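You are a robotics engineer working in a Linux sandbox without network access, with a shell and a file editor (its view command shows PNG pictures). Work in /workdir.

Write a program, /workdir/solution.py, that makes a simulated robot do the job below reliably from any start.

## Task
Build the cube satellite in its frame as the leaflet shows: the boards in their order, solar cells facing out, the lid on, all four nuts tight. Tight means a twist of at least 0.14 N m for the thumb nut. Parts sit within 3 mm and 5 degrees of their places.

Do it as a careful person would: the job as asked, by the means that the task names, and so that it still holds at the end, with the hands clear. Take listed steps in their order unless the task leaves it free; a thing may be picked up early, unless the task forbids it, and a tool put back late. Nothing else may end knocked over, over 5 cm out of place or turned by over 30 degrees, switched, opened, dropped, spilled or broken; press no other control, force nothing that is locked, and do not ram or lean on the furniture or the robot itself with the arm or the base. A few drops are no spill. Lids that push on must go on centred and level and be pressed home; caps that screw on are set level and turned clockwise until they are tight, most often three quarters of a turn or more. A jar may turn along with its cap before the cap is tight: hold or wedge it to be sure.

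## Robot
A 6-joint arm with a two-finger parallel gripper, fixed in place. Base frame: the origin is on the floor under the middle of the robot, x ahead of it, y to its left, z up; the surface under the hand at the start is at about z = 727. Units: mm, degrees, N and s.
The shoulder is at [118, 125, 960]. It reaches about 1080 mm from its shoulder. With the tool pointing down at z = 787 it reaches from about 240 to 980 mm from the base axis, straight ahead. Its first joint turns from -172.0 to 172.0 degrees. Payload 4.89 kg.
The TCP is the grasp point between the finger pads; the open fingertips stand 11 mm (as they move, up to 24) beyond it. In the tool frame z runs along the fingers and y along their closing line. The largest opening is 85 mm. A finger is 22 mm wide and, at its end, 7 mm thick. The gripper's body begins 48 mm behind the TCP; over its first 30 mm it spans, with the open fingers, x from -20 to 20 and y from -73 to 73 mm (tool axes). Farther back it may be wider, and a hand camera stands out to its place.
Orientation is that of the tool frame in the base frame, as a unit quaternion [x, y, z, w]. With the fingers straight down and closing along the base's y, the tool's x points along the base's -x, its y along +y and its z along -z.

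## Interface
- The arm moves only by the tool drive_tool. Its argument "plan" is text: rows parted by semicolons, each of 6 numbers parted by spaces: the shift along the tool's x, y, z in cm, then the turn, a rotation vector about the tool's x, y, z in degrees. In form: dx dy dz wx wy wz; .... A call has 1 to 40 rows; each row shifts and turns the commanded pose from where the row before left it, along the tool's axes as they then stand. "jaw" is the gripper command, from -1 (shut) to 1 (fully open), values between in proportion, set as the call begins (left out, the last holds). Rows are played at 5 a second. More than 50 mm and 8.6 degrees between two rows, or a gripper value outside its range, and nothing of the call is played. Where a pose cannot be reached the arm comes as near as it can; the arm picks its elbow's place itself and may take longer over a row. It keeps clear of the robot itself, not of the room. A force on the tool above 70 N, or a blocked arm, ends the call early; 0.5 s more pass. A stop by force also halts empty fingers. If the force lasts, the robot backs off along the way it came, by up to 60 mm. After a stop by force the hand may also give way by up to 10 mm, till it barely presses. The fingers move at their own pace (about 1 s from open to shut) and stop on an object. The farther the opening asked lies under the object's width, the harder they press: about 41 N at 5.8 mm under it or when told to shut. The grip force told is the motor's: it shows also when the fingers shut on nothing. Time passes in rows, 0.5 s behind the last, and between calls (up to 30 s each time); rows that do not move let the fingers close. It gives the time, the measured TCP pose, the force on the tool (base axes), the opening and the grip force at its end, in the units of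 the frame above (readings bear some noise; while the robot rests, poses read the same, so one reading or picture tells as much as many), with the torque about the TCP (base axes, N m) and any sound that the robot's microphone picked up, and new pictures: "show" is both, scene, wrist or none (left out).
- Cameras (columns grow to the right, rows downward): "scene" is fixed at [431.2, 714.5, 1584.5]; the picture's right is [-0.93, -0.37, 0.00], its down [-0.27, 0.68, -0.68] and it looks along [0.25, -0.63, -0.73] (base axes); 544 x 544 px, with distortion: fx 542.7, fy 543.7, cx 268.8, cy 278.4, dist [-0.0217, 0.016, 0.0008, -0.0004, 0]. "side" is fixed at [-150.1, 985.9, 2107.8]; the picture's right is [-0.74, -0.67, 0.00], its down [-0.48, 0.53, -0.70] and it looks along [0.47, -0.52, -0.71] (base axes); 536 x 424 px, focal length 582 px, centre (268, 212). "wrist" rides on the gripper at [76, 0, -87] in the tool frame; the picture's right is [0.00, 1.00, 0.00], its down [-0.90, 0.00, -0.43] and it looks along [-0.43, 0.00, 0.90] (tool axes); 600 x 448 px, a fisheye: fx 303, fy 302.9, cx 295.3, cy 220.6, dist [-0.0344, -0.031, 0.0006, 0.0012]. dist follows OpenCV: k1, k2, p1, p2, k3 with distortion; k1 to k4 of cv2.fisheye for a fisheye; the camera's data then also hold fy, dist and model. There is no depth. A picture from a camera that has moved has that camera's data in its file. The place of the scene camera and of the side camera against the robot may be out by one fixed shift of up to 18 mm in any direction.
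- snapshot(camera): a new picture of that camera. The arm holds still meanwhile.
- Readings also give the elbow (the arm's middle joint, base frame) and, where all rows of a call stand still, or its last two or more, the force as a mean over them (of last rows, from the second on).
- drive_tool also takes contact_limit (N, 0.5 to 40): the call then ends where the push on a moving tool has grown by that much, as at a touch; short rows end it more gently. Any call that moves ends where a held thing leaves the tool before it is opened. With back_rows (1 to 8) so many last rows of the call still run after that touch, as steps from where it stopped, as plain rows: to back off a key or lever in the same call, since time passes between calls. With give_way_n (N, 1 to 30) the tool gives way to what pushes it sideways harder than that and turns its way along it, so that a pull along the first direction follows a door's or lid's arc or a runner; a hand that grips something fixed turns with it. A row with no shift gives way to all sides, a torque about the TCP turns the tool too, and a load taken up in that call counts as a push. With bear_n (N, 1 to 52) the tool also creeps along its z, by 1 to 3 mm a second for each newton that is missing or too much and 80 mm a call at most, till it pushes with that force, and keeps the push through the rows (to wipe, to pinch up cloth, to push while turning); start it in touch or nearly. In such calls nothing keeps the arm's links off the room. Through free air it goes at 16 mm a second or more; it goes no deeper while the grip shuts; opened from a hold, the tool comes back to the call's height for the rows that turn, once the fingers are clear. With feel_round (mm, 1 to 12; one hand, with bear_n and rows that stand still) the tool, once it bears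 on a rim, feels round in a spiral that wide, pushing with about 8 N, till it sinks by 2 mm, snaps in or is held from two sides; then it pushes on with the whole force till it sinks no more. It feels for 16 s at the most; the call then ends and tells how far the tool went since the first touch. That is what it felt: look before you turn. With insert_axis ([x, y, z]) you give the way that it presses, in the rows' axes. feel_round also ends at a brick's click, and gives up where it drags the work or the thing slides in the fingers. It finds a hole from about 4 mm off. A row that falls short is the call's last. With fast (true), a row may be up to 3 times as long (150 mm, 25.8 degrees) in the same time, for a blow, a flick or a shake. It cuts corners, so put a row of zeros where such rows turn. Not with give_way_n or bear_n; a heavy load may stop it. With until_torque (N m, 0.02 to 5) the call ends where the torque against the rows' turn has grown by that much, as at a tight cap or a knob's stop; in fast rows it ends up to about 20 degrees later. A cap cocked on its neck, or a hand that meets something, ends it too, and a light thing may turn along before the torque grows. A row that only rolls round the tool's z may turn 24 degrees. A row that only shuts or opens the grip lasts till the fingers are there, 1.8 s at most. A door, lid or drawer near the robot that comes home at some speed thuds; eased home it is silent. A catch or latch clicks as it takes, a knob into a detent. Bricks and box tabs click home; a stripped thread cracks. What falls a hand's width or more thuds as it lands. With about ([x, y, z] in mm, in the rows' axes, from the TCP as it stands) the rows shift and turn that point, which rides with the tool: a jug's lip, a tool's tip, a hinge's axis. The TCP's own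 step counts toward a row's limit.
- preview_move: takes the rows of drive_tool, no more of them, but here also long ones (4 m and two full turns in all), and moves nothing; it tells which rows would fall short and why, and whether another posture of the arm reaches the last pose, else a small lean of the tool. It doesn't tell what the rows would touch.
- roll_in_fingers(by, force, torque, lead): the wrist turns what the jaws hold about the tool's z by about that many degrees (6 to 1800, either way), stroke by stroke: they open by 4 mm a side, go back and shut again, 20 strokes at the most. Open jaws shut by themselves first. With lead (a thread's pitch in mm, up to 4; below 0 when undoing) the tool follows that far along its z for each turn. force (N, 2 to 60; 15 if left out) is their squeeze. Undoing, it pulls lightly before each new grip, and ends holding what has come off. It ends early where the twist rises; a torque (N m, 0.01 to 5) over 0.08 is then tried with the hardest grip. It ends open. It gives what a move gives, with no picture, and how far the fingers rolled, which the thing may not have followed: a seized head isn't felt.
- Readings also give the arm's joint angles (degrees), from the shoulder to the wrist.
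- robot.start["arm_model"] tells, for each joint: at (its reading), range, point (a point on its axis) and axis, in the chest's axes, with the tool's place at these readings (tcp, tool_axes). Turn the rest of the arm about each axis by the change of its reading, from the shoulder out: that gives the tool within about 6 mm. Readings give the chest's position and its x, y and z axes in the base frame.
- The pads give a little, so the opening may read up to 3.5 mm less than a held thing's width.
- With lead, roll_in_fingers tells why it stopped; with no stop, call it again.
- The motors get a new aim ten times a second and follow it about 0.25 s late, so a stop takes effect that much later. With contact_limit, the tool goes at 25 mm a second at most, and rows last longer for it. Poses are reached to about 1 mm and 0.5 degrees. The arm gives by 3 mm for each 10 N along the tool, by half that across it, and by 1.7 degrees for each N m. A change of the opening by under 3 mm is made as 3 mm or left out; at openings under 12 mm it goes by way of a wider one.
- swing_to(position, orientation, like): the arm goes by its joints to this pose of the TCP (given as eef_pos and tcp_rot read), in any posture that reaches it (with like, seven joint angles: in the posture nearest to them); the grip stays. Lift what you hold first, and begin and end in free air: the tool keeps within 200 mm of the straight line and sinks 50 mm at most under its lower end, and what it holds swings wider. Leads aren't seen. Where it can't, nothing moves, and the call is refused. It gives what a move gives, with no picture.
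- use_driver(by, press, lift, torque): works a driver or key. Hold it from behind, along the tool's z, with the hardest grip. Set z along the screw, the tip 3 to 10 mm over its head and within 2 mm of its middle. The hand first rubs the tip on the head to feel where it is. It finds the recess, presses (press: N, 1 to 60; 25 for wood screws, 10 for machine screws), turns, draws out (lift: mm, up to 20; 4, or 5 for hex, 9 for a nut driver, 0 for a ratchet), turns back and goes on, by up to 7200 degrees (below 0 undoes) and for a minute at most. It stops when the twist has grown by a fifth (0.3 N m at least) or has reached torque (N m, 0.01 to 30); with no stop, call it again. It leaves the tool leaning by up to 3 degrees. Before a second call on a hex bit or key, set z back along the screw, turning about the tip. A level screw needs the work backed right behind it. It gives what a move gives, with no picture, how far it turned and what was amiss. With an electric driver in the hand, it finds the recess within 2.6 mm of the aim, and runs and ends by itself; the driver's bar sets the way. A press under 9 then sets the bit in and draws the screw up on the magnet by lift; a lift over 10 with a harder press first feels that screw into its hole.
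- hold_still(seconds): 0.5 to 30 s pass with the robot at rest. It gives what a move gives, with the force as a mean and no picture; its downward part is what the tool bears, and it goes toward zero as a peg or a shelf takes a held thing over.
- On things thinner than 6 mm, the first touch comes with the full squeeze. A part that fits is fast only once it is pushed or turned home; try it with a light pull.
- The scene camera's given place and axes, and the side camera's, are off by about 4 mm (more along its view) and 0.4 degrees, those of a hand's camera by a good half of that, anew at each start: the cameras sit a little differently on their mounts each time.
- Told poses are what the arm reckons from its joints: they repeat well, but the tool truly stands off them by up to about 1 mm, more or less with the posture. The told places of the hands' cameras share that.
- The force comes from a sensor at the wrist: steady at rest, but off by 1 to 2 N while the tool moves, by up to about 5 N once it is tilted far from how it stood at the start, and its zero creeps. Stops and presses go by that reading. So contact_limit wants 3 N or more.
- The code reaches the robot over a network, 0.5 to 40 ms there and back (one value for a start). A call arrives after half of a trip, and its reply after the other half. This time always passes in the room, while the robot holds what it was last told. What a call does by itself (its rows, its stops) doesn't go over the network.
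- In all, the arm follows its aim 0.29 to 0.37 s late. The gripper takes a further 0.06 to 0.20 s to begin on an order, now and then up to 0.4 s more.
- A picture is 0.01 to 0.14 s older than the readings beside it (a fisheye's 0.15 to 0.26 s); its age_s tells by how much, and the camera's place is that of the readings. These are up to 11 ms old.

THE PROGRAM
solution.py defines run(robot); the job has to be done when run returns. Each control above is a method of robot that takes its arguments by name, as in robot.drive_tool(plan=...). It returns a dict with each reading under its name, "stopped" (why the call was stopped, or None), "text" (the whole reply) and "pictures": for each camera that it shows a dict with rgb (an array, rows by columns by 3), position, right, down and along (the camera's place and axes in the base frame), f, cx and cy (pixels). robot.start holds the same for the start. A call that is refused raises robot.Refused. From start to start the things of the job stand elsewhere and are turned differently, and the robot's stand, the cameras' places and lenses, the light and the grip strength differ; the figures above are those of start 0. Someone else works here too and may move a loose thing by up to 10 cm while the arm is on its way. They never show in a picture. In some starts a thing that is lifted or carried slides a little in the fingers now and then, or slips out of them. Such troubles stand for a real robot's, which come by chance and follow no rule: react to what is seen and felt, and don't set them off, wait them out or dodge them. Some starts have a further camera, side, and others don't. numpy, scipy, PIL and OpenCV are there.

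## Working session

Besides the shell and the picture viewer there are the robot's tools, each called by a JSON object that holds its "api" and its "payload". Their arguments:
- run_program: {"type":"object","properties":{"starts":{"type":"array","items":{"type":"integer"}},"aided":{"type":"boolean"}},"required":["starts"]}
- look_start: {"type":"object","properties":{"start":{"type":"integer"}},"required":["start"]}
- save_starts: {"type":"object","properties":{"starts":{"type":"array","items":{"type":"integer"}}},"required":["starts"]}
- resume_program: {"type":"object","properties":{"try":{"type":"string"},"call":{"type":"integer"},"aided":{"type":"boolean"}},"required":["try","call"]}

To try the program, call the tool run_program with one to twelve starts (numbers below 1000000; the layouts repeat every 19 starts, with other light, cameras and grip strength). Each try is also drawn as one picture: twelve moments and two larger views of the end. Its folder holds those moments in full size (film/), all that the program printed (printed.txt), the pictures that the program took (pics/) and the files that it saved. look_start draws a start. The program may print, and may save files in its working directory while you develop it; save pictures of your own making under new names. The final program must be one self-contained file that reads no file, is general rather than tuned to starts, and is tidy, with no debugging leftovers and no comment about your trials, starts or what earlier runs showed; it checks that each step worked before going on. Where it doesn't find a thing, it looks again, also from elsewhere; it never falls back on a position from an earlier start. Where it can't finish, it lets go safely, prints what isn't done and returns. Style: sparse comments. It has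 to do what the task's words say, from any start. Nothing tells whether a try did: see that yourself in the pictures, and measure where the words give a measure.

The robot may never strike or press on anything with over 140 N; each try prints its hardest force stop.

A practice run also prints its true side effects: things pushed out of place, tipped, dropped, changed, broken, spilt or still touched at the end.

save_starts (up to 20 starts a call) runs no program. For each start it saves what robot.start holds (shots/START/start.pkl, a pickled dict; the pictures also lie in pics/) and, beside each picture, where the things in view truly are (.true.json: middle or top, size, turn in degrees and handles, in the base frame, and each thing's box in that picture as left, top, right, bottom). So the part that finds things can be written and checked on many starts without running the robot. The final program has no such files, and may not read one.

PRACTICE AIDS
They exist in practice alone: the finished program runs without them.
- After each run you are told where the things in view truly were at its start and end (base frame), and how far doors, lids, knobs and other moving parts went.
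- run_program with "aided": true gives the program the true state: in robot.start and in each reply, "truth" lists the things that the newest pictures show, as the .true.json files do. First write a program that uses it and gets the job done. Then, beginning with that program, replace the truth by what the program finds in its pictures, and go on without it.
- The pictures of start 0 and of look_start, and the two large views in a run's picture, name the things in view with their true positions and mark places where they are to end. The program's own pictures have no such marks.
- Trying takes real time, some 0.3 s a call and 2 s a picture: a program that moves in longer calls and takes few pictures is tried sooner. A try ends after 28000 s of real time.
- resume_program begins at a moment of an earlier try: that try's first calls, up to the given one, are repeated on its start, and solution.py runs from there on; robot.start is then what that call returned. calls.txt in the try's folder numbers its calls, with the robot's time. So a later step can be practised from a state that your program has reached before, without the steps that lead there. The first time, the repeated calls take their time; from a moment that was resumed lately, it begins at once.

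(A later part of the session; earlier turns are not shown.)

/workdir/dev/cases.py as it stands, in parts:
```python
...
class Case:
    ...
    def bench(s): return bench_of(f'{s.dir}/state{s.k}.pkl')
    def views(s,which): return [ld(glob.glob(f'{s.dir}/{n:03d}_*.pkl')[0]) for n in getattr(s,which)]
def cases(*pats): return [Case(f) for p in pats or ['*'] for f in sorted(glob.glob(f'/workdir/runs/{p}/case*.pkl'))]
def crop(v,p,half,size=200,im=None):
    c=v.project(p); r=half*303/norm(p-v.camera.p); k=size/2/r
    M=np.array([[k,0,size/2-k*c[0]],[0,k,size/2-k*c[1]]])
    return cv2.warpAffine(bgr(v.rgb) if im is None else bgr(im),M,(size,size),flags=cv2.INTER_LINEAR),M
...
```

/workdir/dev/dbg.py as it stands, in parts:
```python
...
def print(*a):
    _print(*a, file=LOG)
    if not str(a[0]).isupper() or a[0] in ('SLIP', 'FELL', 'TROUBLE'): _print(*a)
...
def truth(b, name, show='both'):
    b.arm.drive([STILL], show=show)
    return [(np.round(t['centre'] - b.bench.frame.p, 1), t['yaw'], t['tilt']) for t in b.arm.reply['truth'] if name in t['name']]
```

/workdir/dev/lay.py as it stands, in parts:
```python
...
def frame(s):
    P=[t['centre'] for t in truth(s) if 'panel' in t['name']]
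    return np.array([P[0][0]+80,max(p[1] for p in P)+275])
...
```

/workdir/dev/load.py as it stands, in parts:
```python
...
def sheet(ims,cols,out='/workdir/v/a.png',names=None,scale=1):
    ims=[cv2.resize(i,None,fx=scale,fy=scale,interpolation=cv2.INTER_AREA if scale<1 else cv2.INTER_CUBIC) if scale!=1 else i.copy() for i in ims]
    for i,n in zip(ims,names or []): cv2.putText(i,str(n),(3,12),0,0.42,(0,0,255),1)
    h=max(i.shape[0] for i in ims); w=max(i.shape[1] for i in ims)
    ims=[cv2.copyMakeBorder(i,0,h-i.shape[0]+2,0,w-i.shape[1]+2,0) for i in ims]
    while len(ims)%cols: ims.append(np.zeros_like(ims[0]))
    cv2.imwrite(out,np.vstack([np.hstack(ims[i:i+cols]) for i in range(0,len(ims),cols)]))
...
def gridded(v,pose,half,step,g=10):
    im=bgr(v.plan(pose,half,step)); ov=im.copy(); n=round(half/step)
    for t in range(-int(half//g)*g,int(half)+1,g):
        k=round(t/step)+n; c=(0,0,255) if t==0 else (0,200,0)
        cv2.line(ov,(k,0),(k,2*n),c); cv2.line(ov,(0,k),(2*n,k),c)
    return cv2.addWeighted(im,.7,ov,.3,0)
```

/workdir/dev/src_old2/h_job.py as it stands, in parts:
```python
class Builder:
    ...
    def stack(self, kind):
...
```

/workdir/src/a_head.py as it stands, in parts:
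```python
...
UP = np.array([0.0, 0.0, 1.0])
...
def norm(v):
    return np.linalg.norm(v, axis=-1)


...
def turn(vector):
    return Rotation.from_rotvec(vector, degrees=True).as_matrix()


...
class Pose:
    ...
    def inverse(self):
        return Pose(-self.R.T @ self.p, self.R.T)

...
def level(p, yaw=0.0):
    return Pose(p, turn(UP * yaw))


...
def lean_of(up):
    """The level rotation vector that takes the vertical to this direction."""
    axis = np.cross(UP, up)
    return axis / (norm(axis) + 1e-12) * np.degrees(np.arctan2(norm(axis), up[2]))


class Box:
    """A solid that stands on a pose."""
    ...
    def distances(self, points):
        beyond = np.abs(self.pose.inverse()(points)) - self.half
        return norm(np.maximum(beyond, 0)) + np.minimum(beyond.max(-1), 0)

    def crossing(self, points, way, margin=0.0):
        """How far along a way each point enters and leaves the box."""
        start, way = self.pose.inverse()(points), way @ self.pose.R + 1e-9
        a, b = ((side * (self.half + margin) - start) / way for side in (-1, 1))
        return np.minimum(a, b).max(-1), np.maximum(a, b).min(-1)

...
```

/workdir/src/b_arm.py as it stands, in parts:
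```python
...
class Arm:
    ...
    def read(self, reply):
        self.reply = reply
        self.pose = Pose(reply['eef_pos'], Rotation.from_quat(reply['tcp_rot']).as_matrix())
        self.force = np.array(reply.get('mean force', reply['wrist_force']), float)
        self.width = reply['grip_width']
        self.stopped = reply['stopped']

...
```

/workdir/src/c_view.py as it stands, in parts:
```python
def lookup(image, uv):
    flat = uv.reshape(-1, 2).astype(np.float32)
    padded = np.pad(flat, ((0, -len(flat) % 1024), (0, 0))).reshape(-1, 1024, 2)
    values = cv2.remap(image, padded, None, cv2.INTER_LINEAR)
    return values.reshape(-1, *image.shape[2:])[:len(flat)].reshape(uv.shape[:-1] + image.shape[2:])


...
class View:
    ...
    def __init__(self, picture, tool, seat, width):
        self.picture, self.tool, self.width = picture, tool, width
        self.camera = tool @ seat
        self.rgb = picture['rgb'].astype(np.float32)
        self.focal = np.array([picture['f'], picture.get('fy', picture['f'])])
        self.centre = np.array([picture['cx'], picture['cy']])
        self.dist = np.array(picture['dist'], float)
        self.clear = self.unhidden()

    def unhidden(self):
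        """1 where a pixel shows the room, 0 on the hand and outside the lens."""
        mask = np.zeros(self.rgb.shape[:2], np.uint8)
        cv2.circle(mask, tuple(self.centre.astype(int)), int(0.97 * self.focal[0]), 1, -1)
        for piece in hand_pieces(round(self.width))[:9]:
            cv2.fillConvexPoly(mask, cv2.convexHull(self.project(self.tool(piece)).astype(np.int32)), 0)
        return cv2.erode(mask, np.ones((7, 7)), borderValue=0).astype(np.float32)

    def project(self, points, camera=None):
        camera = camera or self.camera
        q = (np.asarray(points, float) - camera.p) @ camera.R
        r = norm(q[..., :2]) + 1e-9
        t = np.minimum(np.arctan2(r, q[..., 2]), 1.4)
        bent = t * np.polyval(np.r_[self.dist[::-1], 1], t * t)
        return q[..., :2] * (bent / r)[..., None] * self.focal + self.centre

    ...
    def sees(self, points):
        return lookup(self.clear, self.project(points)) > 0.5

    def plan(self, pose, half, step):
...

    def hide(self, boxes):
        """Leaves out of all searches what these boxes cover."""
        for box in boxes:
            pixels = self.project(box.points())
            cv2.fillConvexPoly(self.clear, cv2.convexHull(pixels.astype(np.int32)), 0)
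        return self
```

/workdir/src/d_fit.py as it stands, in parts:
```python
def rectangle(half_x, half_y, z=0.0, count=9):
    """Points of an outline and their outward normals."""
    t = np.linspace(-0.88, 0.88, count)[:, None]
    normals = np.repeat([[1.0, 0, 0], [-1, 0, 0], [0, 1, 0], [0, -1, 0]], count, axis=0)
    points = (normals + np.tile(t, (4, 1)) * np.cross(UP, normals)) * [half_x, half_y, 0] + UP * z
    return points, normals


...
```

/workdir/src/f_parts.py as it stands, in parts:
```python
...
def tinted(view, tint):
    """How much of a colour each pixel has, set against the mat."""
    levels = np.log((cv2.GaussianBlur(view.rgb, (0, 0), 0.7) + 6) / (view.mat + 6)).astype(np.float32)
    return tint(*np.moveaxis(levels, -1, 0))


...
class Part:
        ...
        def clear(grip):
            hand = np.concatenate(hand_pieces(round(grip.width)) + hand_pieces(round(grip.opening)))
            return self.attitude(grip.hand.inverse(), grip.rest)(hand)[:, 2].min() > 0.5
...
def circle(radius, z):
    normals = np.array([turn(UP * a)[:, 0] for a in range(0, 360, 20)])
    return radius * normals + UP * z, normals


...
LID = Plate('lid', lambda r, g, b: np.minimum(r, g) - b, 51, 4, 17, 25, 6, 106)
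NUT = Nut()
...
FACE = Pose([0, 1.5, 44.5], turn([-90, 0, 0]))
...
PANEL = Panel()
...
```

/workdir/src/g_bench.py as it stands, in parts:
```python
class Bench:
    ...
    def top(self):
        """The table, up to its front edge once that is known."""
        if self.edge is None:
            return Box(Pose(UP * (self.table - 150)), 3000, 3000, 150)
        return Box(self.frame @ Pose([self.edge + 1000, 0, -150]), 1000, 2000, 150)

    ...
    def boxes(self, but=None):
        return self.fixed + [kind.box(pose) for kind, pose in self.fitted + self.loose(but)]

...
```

View /workdir/v/a.png

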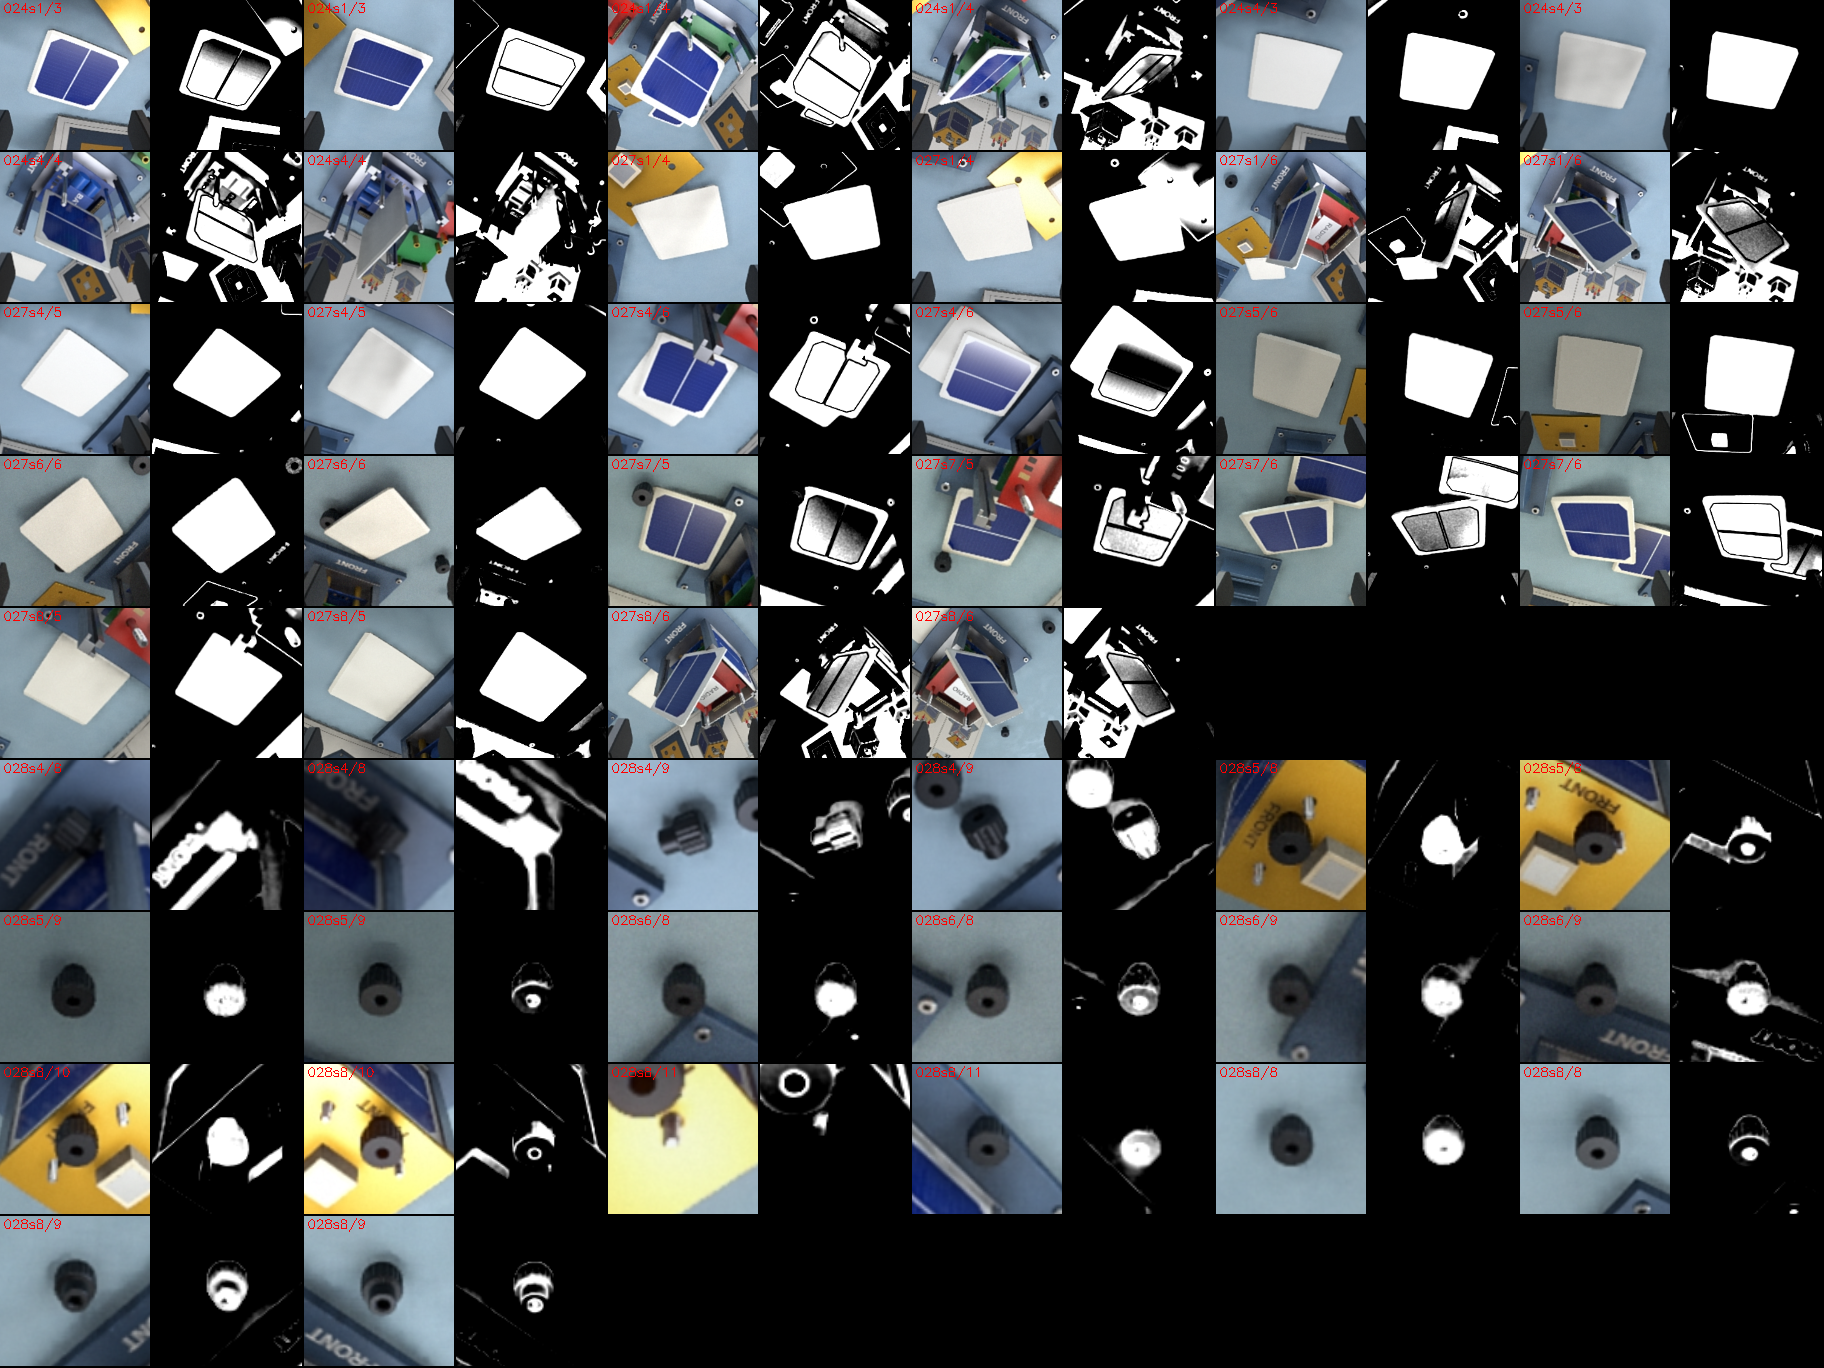

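```bash
cd /workdir/dev && cat > t11.py <<'E'
from cases import *
pts={'nut':[], 'plate':[], 'mat':[], 'cells':[], 'post':[]}
for c in cases('028*'):
    if c.kind is not NUT: continue
    b=c.bench()
    for v in c.views('close')+c.views('wide'):
        lv=tinted(v,lambda r,g,b:np.dstack([r,g,b]))
        def vis(P):
            ok=v.sees(P)
            for box in b.fixed+[k.box(p) for k,p in b.fitted]:
                e,l=box.crossing(P,v.camera.p-P); ok&=~((e<l)&(l>0.02)&(e<1)&(box.distances(P)>0))
            return ok
        P=c.centre+np.random.uniform(-1,1,(60,3))*[5,5,7]
        pts['nut'].append(lookup(lv,v.project(P))[vis(P)])
        P=np.c_[np.random.uniform(-78,78,(100,2)),np.full(100,8.5)]; P=b.frame(P[np.abs(P[:,:2]).max(1)>53]); pts['plate'].append(lookup(lv,v.project(P))[vis(P)])
        P=np.c_[np.random.uniform(-110,110,(100,2)),np.full(100,0.)]; P=b.frame(P[np.abs(P[:,:2]).max(1)>82]); pts['mat'].append(lookup(lv,v.project(P))[vis(P)])
        P=np.concatenate([(p@FACE)(np.c_[np.random.uniform(-35,35,(15,2)),np.full(15,0.5)]) for k,p in b.fitted if k is PANEL]); pts['cells'].append(lookup(lv,v.project(P))[vis(P)])
im=np.full((2,600,700,3),255,np.uint8)
for k,col in dict(mat=(0,200,0),plate=(255,0,0),cells=(255,0,255),nut=(0,0,255)).items():
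    for r,g,b in np.concatenate(pts[k]):
        cv2.circle(im[0],(int(400+(r-b)*300),int(100-b*200)),1,col,-1)
        cv2.circle(im[1],(int(400+(g-b)*400),int(100-b*200)),1,col,-1)
for i in im:
    for y in range(100,600,100): cv2.line(i,(0,y),(700,y),(128,128,128)); cv2.putText(i,str((100-y)/200),(0,y),0,.4,(0,0,0))
    cv2.line(i,(400,0),(400,600),(128,128,128))
cv2.line(im[0],(250,0),(250,600),(128,128,128))
sheet(list(im),2)
E
python3 t11.py
```

```text
(no output)
```

View /workdir/v/a.png

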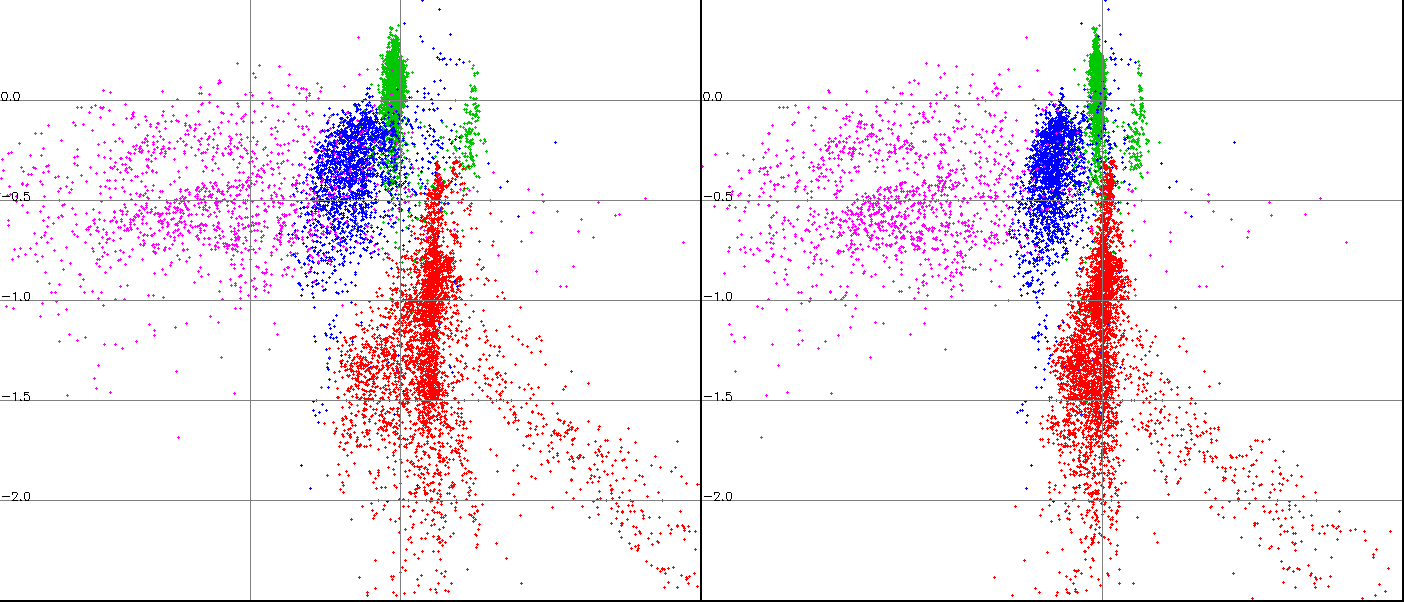

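```bash
cd /workdir && python3 - <<'E'
p='src/c_view.py'; s=open(p).read()
s=s.replace('''    def hide(self, boxes):
''','''    def rays(self):
        """The direction in the room of every second pixel."""
        rows, columns = self.clear.shape
        uv = (np.dstack(np.meshgrid(np.arange(0, columns, 2), np.arange(0, rows, 2))) - self.centre) / self.focal
        bent, t = norm(uv) + 1e-9, np.linspace(0, 1.3, 200)
        t = np.interp(bent, self.bend(t), t)
        return np.dstack([uv * (np.sin(t) / bent)[..., None], np.cos(t)]) @ self.camera.R.T

    def behind(self, boxes):
        """Leaves out of all searches what lies in or behind these boxes."""
        rays = self.rays()
        self.depth = np.full(rays.shape[:2], 2000, np.float32)
        for box in boxes:
            enter, leave = box.crossing(self.camera.p, rays)
            np.minimum(self.depth, enter, out=self.depth, where=(enter > 0) & (enter < leave))
        return self

    def hide(self, boxes):
''')
s=s.replace('''        self.clear = self.unhidden()
''','''        self.clear = self.unhidden()
        self.depth = self.mat = None
''')
s=s.replace('''    def project(self, points, camera=None):
''','''    def bend(self, angle):
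        return angle * np.polyval(np.r_[self.dist[::-1], 1], angle * angle)

    def project(self, points, camera=None):
''')
s=s.replace('''        t = np.minimum(np.arctan2(r, q[..., 2]), 1.4)
        bent = t * np.polyval(np.r_[self.dist[::-1], 1], t * t)
''','''        bent = self.bend(np.minimum(np.arctan2(r, q[..., 2]), 1.4))
''')
s=s.replace('''        return lookup(self.clear, self.project(points)) > 0.5
''','''        pixels = self.project(points)
        seen = lookup(self.clear, pixels) > 0.5
        return seen if self.depth is None else seen & (lookup(self.depth, pixels / 2) > norm(points - self.camera.p) - 2)
''')
open(p,'w').write(s)

p='src/d_fit.py'; s=open(p).read()
s+='''

class Cloud:
    """How surely each point of a block of the room shows a part's colour in all views that see it."""

    def __init__(self, views, images, low, high, step):
        self.low, self.step = low, step
        self.points = np.stack(np.meshgrid(*(np.arange(a, b + step, step) for a, b in zip(low, high)), indexing='ij'), -1)
        seen = np.array([view.sees(self.points) for view in views])
        shares = np.array([lookup(image, view.project(self.points)) for view, image in zip(views, images)])
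        self.seen = seen.sum(0)
        self.values = (((shares * seen).sum(0) + 0.3) / (self.seen + 0.5)) ** 3

    def blurred(self, blur):
        return ndimage.gaussian_filter(self.values, blur / self.step)

    def match(self, shell, rotations, places, size):
        """The pose of a shell, given as points with weights, that encloses the cloud best, and its score."""
        points, weights = shell
        rng = np.random.default_rng(0)
        R, p = np.repeat(rotations, len(places), axis=0), np.tile(places, (len(rotations), 1))
        for blur, keep in zip(size * np.array([0.12, 0.1, 0.08, 0.06, 0.04, 0.03, 0.02]), (60, 40, 24, 12, 6, 3, 1)):
            values = self.blurred(blur)
            for again in range(1 if keep == 60 else 4):
                if keep < 60:
                    jolts = rng.normal(size=(len(p), 40, 6)) * blur * 0.7 ** again * (np.arange(40) > 0)[:, None]
                    R = turn(np.degrees(jolts[..., 3:] / size).reshape(-1, 3)).reshape(-1, 40, 3, 3) @ R[:, None]
                    p = p[:, None] + 0.7 * jolts[..., :3]
                cells = (points @ np.swapaxes(R, -1, -2) + p[..., None, :] - self.low) / self.step
                scores = ndimage.map_coordinates(values, np.moveaxis(cells, -1, 0), order=1) @ weights
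                if keep == 60:
                    R, p, scores = (a.reshape(len(rotations), len(places), *a.shape[1:]) for a in (R, p, scores))
                R, p, scores = (a[np.arange(len(a)), scores.argmax(1)] for a in (R, p, scores))
            R, p, scores = (a[np.argsort(-scores)[:keep]] for a in (R, p, scores))
        return scores[0], Pose(p[0], R[0])
'''
open(p,'w').write(s)
E
cd dev && cat > t12.py <<'E'
from cases import *
import time
def ramp(x, low, high):
    return np.clip((x - low) / (high - low), 0, 1)
def nut(r,g,b):
    mat=np.median(b[(np.abs(r-b)<0.08)&(np.abs(g-b)<0.05)&(b>-0.6)])
    return ramp(4.5*np.minimum(g-b,0.03)-np.maximum(np.maximum(r-0.1,g),b)+mat,0.4,0.75)
def L(kind,v):
    if kind is NUT: return tinted(v, nut)
    if kind is PANEL: return tinted(v, lambda r,g,b: np.maximum(ramp(r-b,0.06,0.16)*ramp(r-b,0.8,0.6)*ramp(r,-0.6,-0.4), ramp(b-g+0.5*(r-g),0.1,0.2)))
    return tinted(v, lambda r,g,b: ramp(kind.tint(r,g,b),0.1,0.3))
def sphere(n,half):
    k=np.arange(n)+0.5; z=1-k/n*(1 if half else 2); a=k*np.pi*(3-5**0.5)
    return np.c_[np.sqrt(1-z*z)*np.cos(a),np.sqrt(1-z*z)*np.sin(a),z]
def shell(kind):
    if kind is NUT:
        def body(d): return np.concatenate([circle(9.5+d,z)[0][k%2::2] for k,z in enumerate((-1-d,2.5,6.5,11+d))]+[circle(5.5+d,z)[0][k%2::2] for k,z in enumerate((-11-d,-7))]+[circle(4,z)[0][::4] for z in (-11-d,11+d)])
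        i,o=body(-1),body(1.5)
    else:
        h=kind.half+0.7*(kind is PANEL)
        i=np.r_[rectangle(h-2.5,h-2.5,0,7)[0],rectangle(h*.6,h*.6,0,3)[0]]; o=rectangle(h+3.5,h+3.5,0,7)[0]
    return np.r_[i,o],np.r_[np.full(len(i),1/len(i)),np.full(len(o),-0.7/len(o))]
def rots(kind):
    if kind is NUT: return np.array([turn(lean_of(n)) for n in sphere(60,False)])
    return np.array([turn(lean_of(n))@turn(UP*a) for n in sphere(70,True) for a in range(0,90,18)])
def solids(b): return b.fixed+[x for k,p in b.fitted for x in ([Box(p,51,51,4),Box(p,12.5,12.5,17)] if k is LID else [k.box(p)])]
def fit(kind,views,centre):
    size=kind.half*1.0; R=2.1*size+6
    cl=Cloud(views,[L(kind,v) for v in views],centre-R,centre+R,size/20)
    t=np.array([-1,0,1])*size*0.22
    places=centre+np.array(list(itertools.product(t,t,t)))
    return cl.match(shell(kind),rots(kind),places,size)
if __name__=='__main__':
  ims=[];names=[]
  rng=np.random.default_rng(1)
  for c in cases(*sys.argv[2:]):
    if sys.argv[1] not in c.kind.name: continue
    vs=c.views('close'); b=c.bench()
    if not vs: continue
    t0=time.time()
    for v in vs: v.behind(solids(b))
    t1=time.time()
    s,p=fit(c.kind,vs,c.centre+rng.normal(size=3)*c.kind.half/6)
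    print(c.name,c.kind.name,round(s,2),(p.p-c.centre).round(1),round(p.tilt),c.truth['tilt'],round(t1-t0,1),round(time.time()-t1,1))
    for v in vs+vs[:4-len(vs)]:
        h=max(25,1.9*c.kind.half)
        im,M=crop(v,c.centre,h,150)
        if c.kind is NUT: lines=[circle(9.5,11)[0],circle(9.5,-2)[0],circle(5.5,-11)[0]]
        else: lines=[np.array([[1,1,0],[1,0,0],[1,-1,0],[0,-1,0],[-1,-1,0],[-1,0,0],[-1,1,0],[0,1,0]])*c.kind.half]
        for l in lines: cv2.polylines(im,[((v.project(p(l))@M[:,:2].T+M[:,2])*16).astype(np.int32)],True,(255,0,255),1,cv2.LINE_AA,4)
        ims.append(im); names.append('')
    names[-4]=c.name; names[-3]=f'{s:.2f}'
  sheet(ims,12,names=names)
E
python3 t12.py panel '02[47]*'; cp ../v/a.png ../v/b.png; python3 t12.py nut '028*'; python3 -c "
import cv2,numpy as np
cv2.imwrite('/workdir/v/a.png',np.vstack([cv2.imread('/workdir/v/b.png'),cv2.imread('/workdir/v/a.png')]))"
```

```text
024s1/3 solar panel 0.8 [ 0.4 -1.1  1.7] 1 90 0.5 1.2
024s1/4 solar panel 0.66 [ 0.1 -0.5 -0.5] 48 44 0.4 1.0
024s4/3 solar panel 0.86 [0.6 0.2 0.9] 0 90 0.4 0.9
024s4/4 solar panel 0.55 [ 4.2 -0.7  1.2] 88 0 0.4 1.0
027s1/4 solar panel 0.85 [0.1 0.4 0.3] 2 91 0.5 1.1
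027s1/6 solar panel 0.63 [0.9 0.2 2.6] 87 49 0.6 1.2
027s4/5 solar panel 0.86 [ 0.4 -0.2  0.7] 0 90 0.6 1.1
027s4/6 solar panel 0.59 [5.9 0.2 1. ] 69 90 0.6 1.1
027s5/6 solar panel 0.85 [-0.2 -0.3 -0.9] 18 90 0.6 1.1
027s6/6 solar panel 0.85 [ 0.7 -0.6 -1.1] 16 90 0.6 1.3
027s7/5 solar panel 0.79 [0.1 0.2 1.7] 8 82 0.5 1.1
027s7/6 solar panel 0.72 [1.  0.  1.6] 19 90 0.6 1.1
027s8/5 solar panel 0.83 [-0.2 -1.4  0.7] 2 90 0.5 1.2
027s8/6 solar panel 0.67 [0.3 1.4 0.9] 91 44 0.6 1.2
028s4/8 thumb nut 0.45 [ 0.1  2.6 -0. ] 69 98 0.7 2.0
028s4/9 thumb nut 0.59 [-1.3 -0.1 -2.6] 81 90 0.7 2.1
028s5/8 thumb nut 0.61 [-0.7 -0.4 -2.1] 1 0 0.7 2.1
028s5/9 thumb nut 0.64 [-0.9 -0.6 -2.6] 2 0 0.7 1.9
028s6/8 thumb nut 0.66 [-0.1 -0.1 -3.5] 1 0 0.7 1.8
028s6/9 thumb nut 0.54 [-0.6 -0.9  6.7] 171 0 0.7 2.0
028s8/10 thumb nut 0.61 [-0.4  1.  -3.1] 1 0 0.7 1.9
028s8/11 thumb nut 0.54 [-0.5  1.1  7.5] 161 0 0.7 2.1
028s8/8 thumb nut 0.65 [-0.6  0.5 -3.7] 1 0 0.7 2.1
028s8/9 thumb nut 0.64 [-0.6  0.4  0.4] 179 180 0.7 2.2
```

View /workdir/v/a.png

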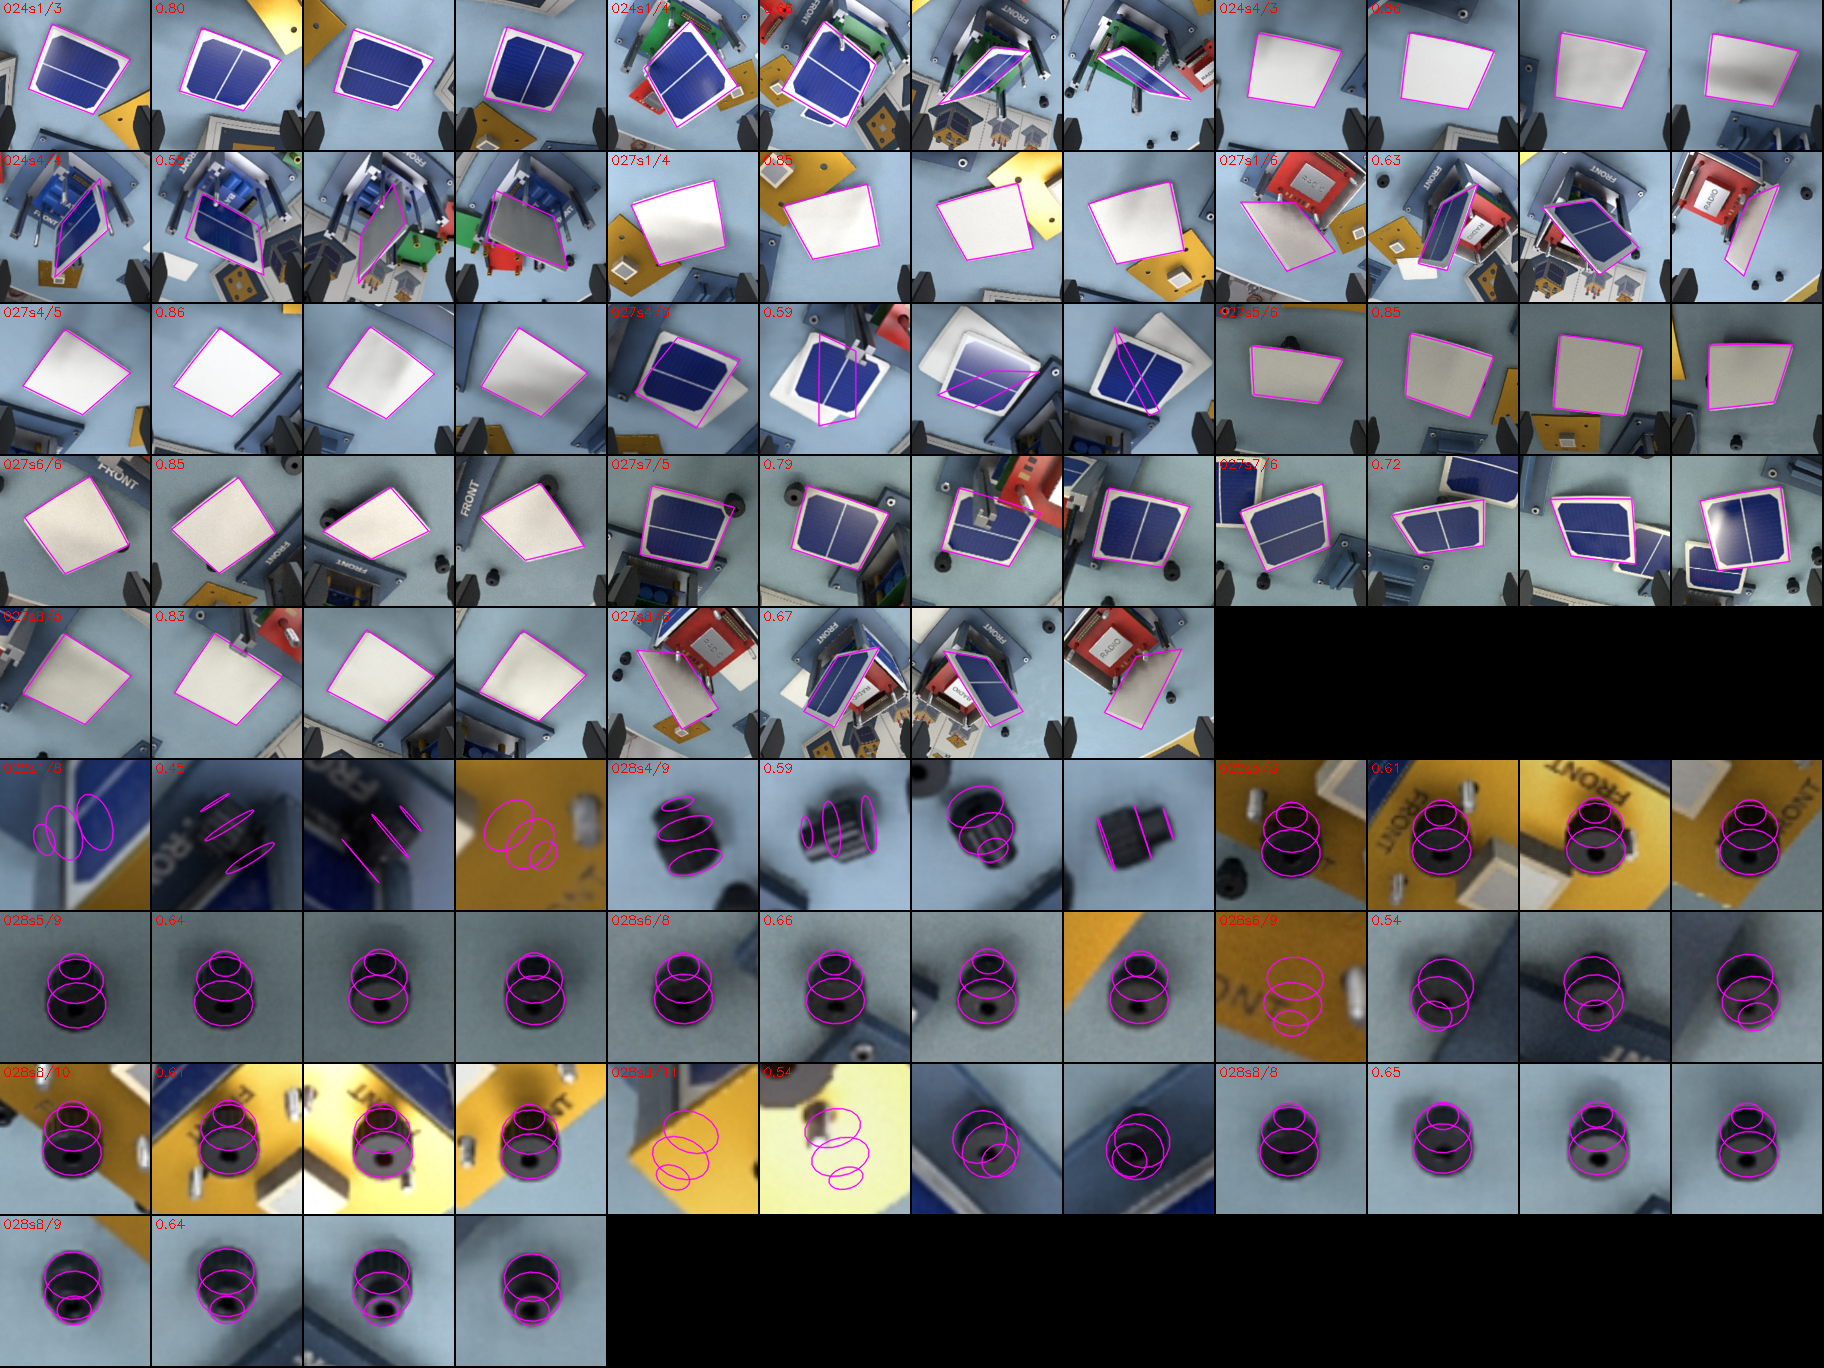

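```bash
cd /workdir/dev && cat > t13.py <<'E'
from cases import *
c=[c for c in cases('028_start4*') if c.k=='9'][0]; print(c.truth)
vs=c.views('close'); ims=[]
for v in vs:
    ax=np.array([1,0,0.]); 
    d=v.camera.p-c.centre; d/=norm(d); x=np.cross(d,UP); x/=norm(x); R=np.c_[x,np.cross(d,x),d]
    ims.append(gridded(v,Pose(c.centre,R),20,0.1,5))
sheet(ims,4)
E
python3 t13.py
```

```text
{'name': 'thumb nut', 'centre': [700.0, 82.0, 737.0], 'size': [19.0, 19.0, 22.0], 'yaw': -115.0, 'tilt': 90, 'foot_top_z': [727.0, 746.0]}
```

View /workdir/v/a.png

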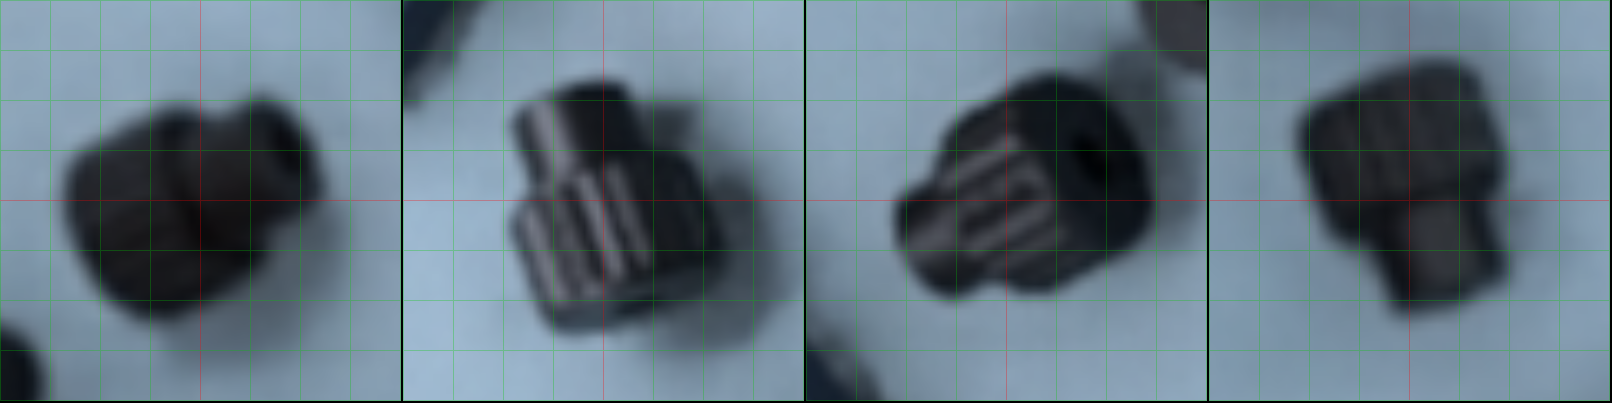

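```bash
cd /workdir/dev && python3 - <<'E'
s=open('t12.py').read()
s=s.replace("enumerate((-1-d,2.5,6.5,11+d))]+[circle(5.5+d,z)","enumerate((-3-d,1.5,6.5,11+d))]+[circle(6+d,z)")
s=s.replace("def fit(kind,views,centre):","def fit(kind,views,centre,b):")
s=s.replace("    t=np.array([-1,0,1])","""    for box in [b.top()]+solids(b):
        if box.distances(centre)<1.8*R: cl.values[box.distances(cl.points)<-size/12]=0
    t=np.array([-1,0,1])""")
s=s.replace("c.kind.half/6)","c.kind.half/6,b)").replace("circle(9.5,-2)[0],circle(5.5,-11)","circle(9.5,-3)[0],circle(6,-11)")
open('t12.py','w').write(s)
E
python3 t12.py panel '02[47]*'; python3 t12.py nut '028*'; python3 t12.py board '02*';  cp ../v/a.png ../v/b.png; python3 t12.py lid '02*'; python3 -c "
import cv2,numpy as np
cv2.imwrite('/workdir/v/a.png',np.vstack([cv2.imread('/workdir/v/b.png'),cv2.imread('/workdir/v/a.png')]))"
```

```text
024s1/3 solar panel 0.8 [ 0.4 -0.6  1.3] 0 90 0.4 1.7
024s1/4 solar panel 0.67 [ 0.1 -0.6 -0.9] 48 44 0.5 2.1
024s4/3 solar panel 0.86 [ 0.5 -0.   0.9] 0 90 0.4 1.4
024s4/4 solar panel 0.56 [ 4.1 -0.6  0.7] 92 0 0.5 2.0
027s1/4 solar panel 0.85 [-0.1  0.3  0.4] 2 91 0.5 1.6
027s1/6 solar panel 0.63 [1.1 0.1 2.7] 93 49 0.6 2.2
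027s4/5 solar panel 0.86 [ 0.2 -0.4  0.7] 0 90 0.6 2.2
027s4/6 solar panel 0.58 [ 0.8 -1.3  6.5] 17 90 0.6 2.4
027s5/6 solar panel 0.85 [-0.2 -0.1 -0.9] 17 90 0.6 1.5
027s6/6 solar panel 0.85 [ 0.6 -0.7 -1.1] 17 90 0.5 1.9
027s7/5 solar panel 0.79 [0.2 0.3 1.6] 8 82 0.5 2.1
027s7/6 solar panel 0.72 [1.2 0.  1.7] 19 90 0.5 2.0
027s8/5 solar panel 0.83 [0.2 1.  1. ] 1 90 0.5 2.1
027s8/6 solar panel 0.67 [0.3 1.3 0.8] 89 44 0.6 2.1
028s4/8 thumb nut 0.47 [ 2.6  1.7 -3.3] 8 98 0.6 2.6
028s4/9 thumb nut 0.64 [-1.5  0.2 -3. ] 75 90 0.5 1.9
028s5/8 thumb nut 0.64 [-0.6 -0.4 -1.3] 1 0 0.6 3.1
028s5/9 thumb nut 0.67 [-0.9 -0.6 -1.2] 3 0 0.6 2.0
028s6/8 thumb nut 0.69 [-0.1 -0.1 -1.3] 3 0 0.6 2.0
028s6/9 thumb nut 0.57 [ 0.6 -0.5 -1.4] 7 0 0.6 2.3
028s8/10 thumb nut 0.63 [-0.7  0.8 -2.1] 1 0 0.7 3.2
028s8/11 thumb nut 0.52 [-0.5  1.1  6.6] 159 0 0.7 2.8
028s8/8 thumb nut 0.67 [-0.6  0.5 -2. ] 1 0 0.6 2.0
028s8/9 thumb nut 0.68 [-0.7  0.4 -1.3] 176 180 0.7 2.2
024s1/2 radio board 0.7 [-0.1 -0.2  4.8] 1 0 0.5 1.8
024s4/1 computer board 0.51 [-1.2 -0.4 -6.2] 2 180 0.4 1.7
024s4/2 radio board 0.66 [-0.4 -0.2 -5. ] 3 180 0.4 1.6
026s1/2 radio board 0.68 [-0.3  0.   3.8] 10 10 0.4 1.9
026s10/0 battery board 0.44 [ 4.8 -7.3 -7.2] 31 180 0.4 1.1
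026s10/1 computer board 0.61 [ 0.3 -0.2 -5.4] 7 172 0.4 1.7
026s10/2 radio board 0.66 [ 1.1  1.6 -5.8] 3 180 0.4 1.6
026s4/1 computer board 0.41 [ 0.2 -0.1  2.3] 9 10 0.4 2.1
026s4/2 radio board 0.63 [ 0.4  0.7 -3.4] 0 180 0.4 1.4
026s5/2 radio board 0.7 [0.1 0.1 5. ] 3 0 0.5 2.0
026s6/2 radio board 0.56 [0.5 0.4 0.4] 48 43 0.4 2.0
026s8/1 computer board 0.44 [-0.8  1.6 -6.3] 14 171 0.4 1.6
026s8/2 radio board 0.6 [ 1.1  2.7 -6.8] 27 157 0.4 1.8
026s9/0 battery board 0.57 [ 0.2  0.4 -2.9] 3 180 0.4 1.1
026s9/1 computer board 0.58 [ 0.7 -0.6 -4.6] 3 180 0.3 1.9
026s9/2 radio board 0.69 [0.2 0.2 5.3] 1 0 0.4 1.2
028s7/0 battery board 0.77 [0.5 0.1 0.6] 2 0 0.4 1.2
027s1/7 lid 0.71 [ 0.5 -0.3  8.2] 5 174 0.3 2.0
027s4/7 lid 0.74 [ 1.   0.8 -5.5] 9 9 0.6 2.3
027s5/7 lid 0.85 [-0.5  0.3 -6.1] 4 4 0.6 2.5
027s6/7 lid 0.84 [ 0.1 -0.3  6.8] 0 180 0.6 2.4
027s7/7 lid 0.84 [ 1.2  0.1 -4.7] 10 9 0.5 2.0
027s8/7 lid 0.57 [ 0.2 -0.1 -6.2] 8 9 0.5 2.3
```

View /workdir/v/a.png

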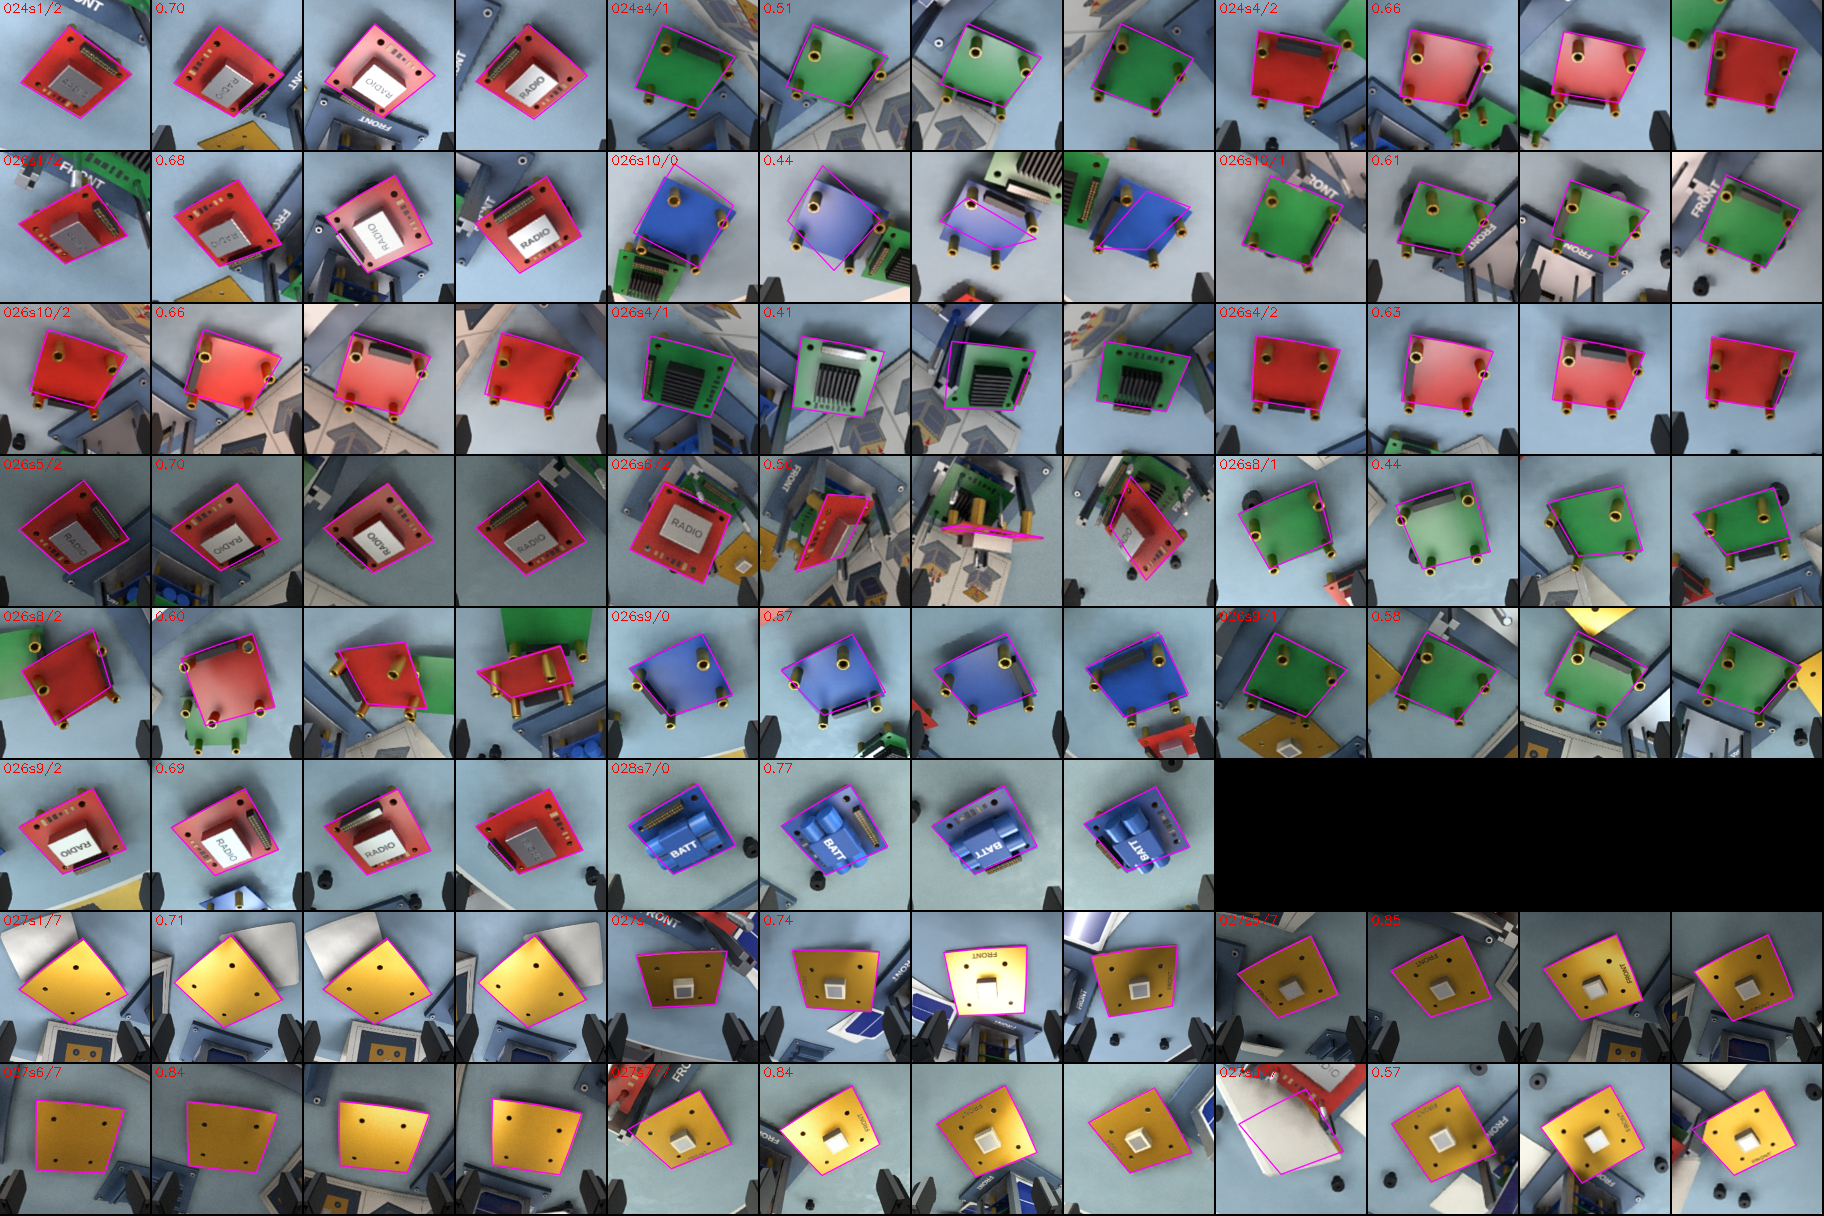

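```bash
cd /workdir/dev && cat > t13.py <<'E'
from t12 import *
ims=[];names=[]
for n in ('024s1/3','024s4/3','027s4/5','027s8/5'):
    c=[c for c in cases('02[47]*') if c.name==n][0]; print(n,c.truth)
    vs=c.views('close'); b=c.bench()
    for v in vs: v.behind(solids(b))
    s,p=fit(c.kind,vs,c.centre,b)
    p=level(p.p,c.truth['yaw'])
    for v in vs: ims.append(gridded(v,p,50,0.25,50)); names.append(n+str((p.inverse()(v.camera.p)).round()))
sheet(ims,4,names=names)
E
python3 t13.py
```

```text
024s1/3 {'name': 'solar panel', 'centre': [934.0, -218.0, 728.0], 'size': [86.0, 3.0, 89.0], 'yaw': 0.0, 'tilt': 90, 'foot_top_z': [727.0, 730.0]}
024s4/3 {'name': 'solar panel', 'centre': [849.0, -230.0, 728.0], 'size': [86.0, 3.0, 89.0], 'yaw': 7.0, 'tilt': 90, 'foot_top_z': [727.0, 730.0]}
027s4/5 {'name': 'solar panel', 'centre': [780.0, -130.0, 728.0], 'size': [86.0, 3.0, 89.0], 'yaw': -13.0, 'tilt': 90, 'foot_top_z': [727.0, 730.0]}
027s8/5 {'name': 'solar panel', 'centre': [758.0, -5.0, 728.0], 'size': [86.0, 3.0, 89.0], 'yaw': 0.0, 'tilt': 90, 'foot_top_z': [727.0, 730.0]}
```

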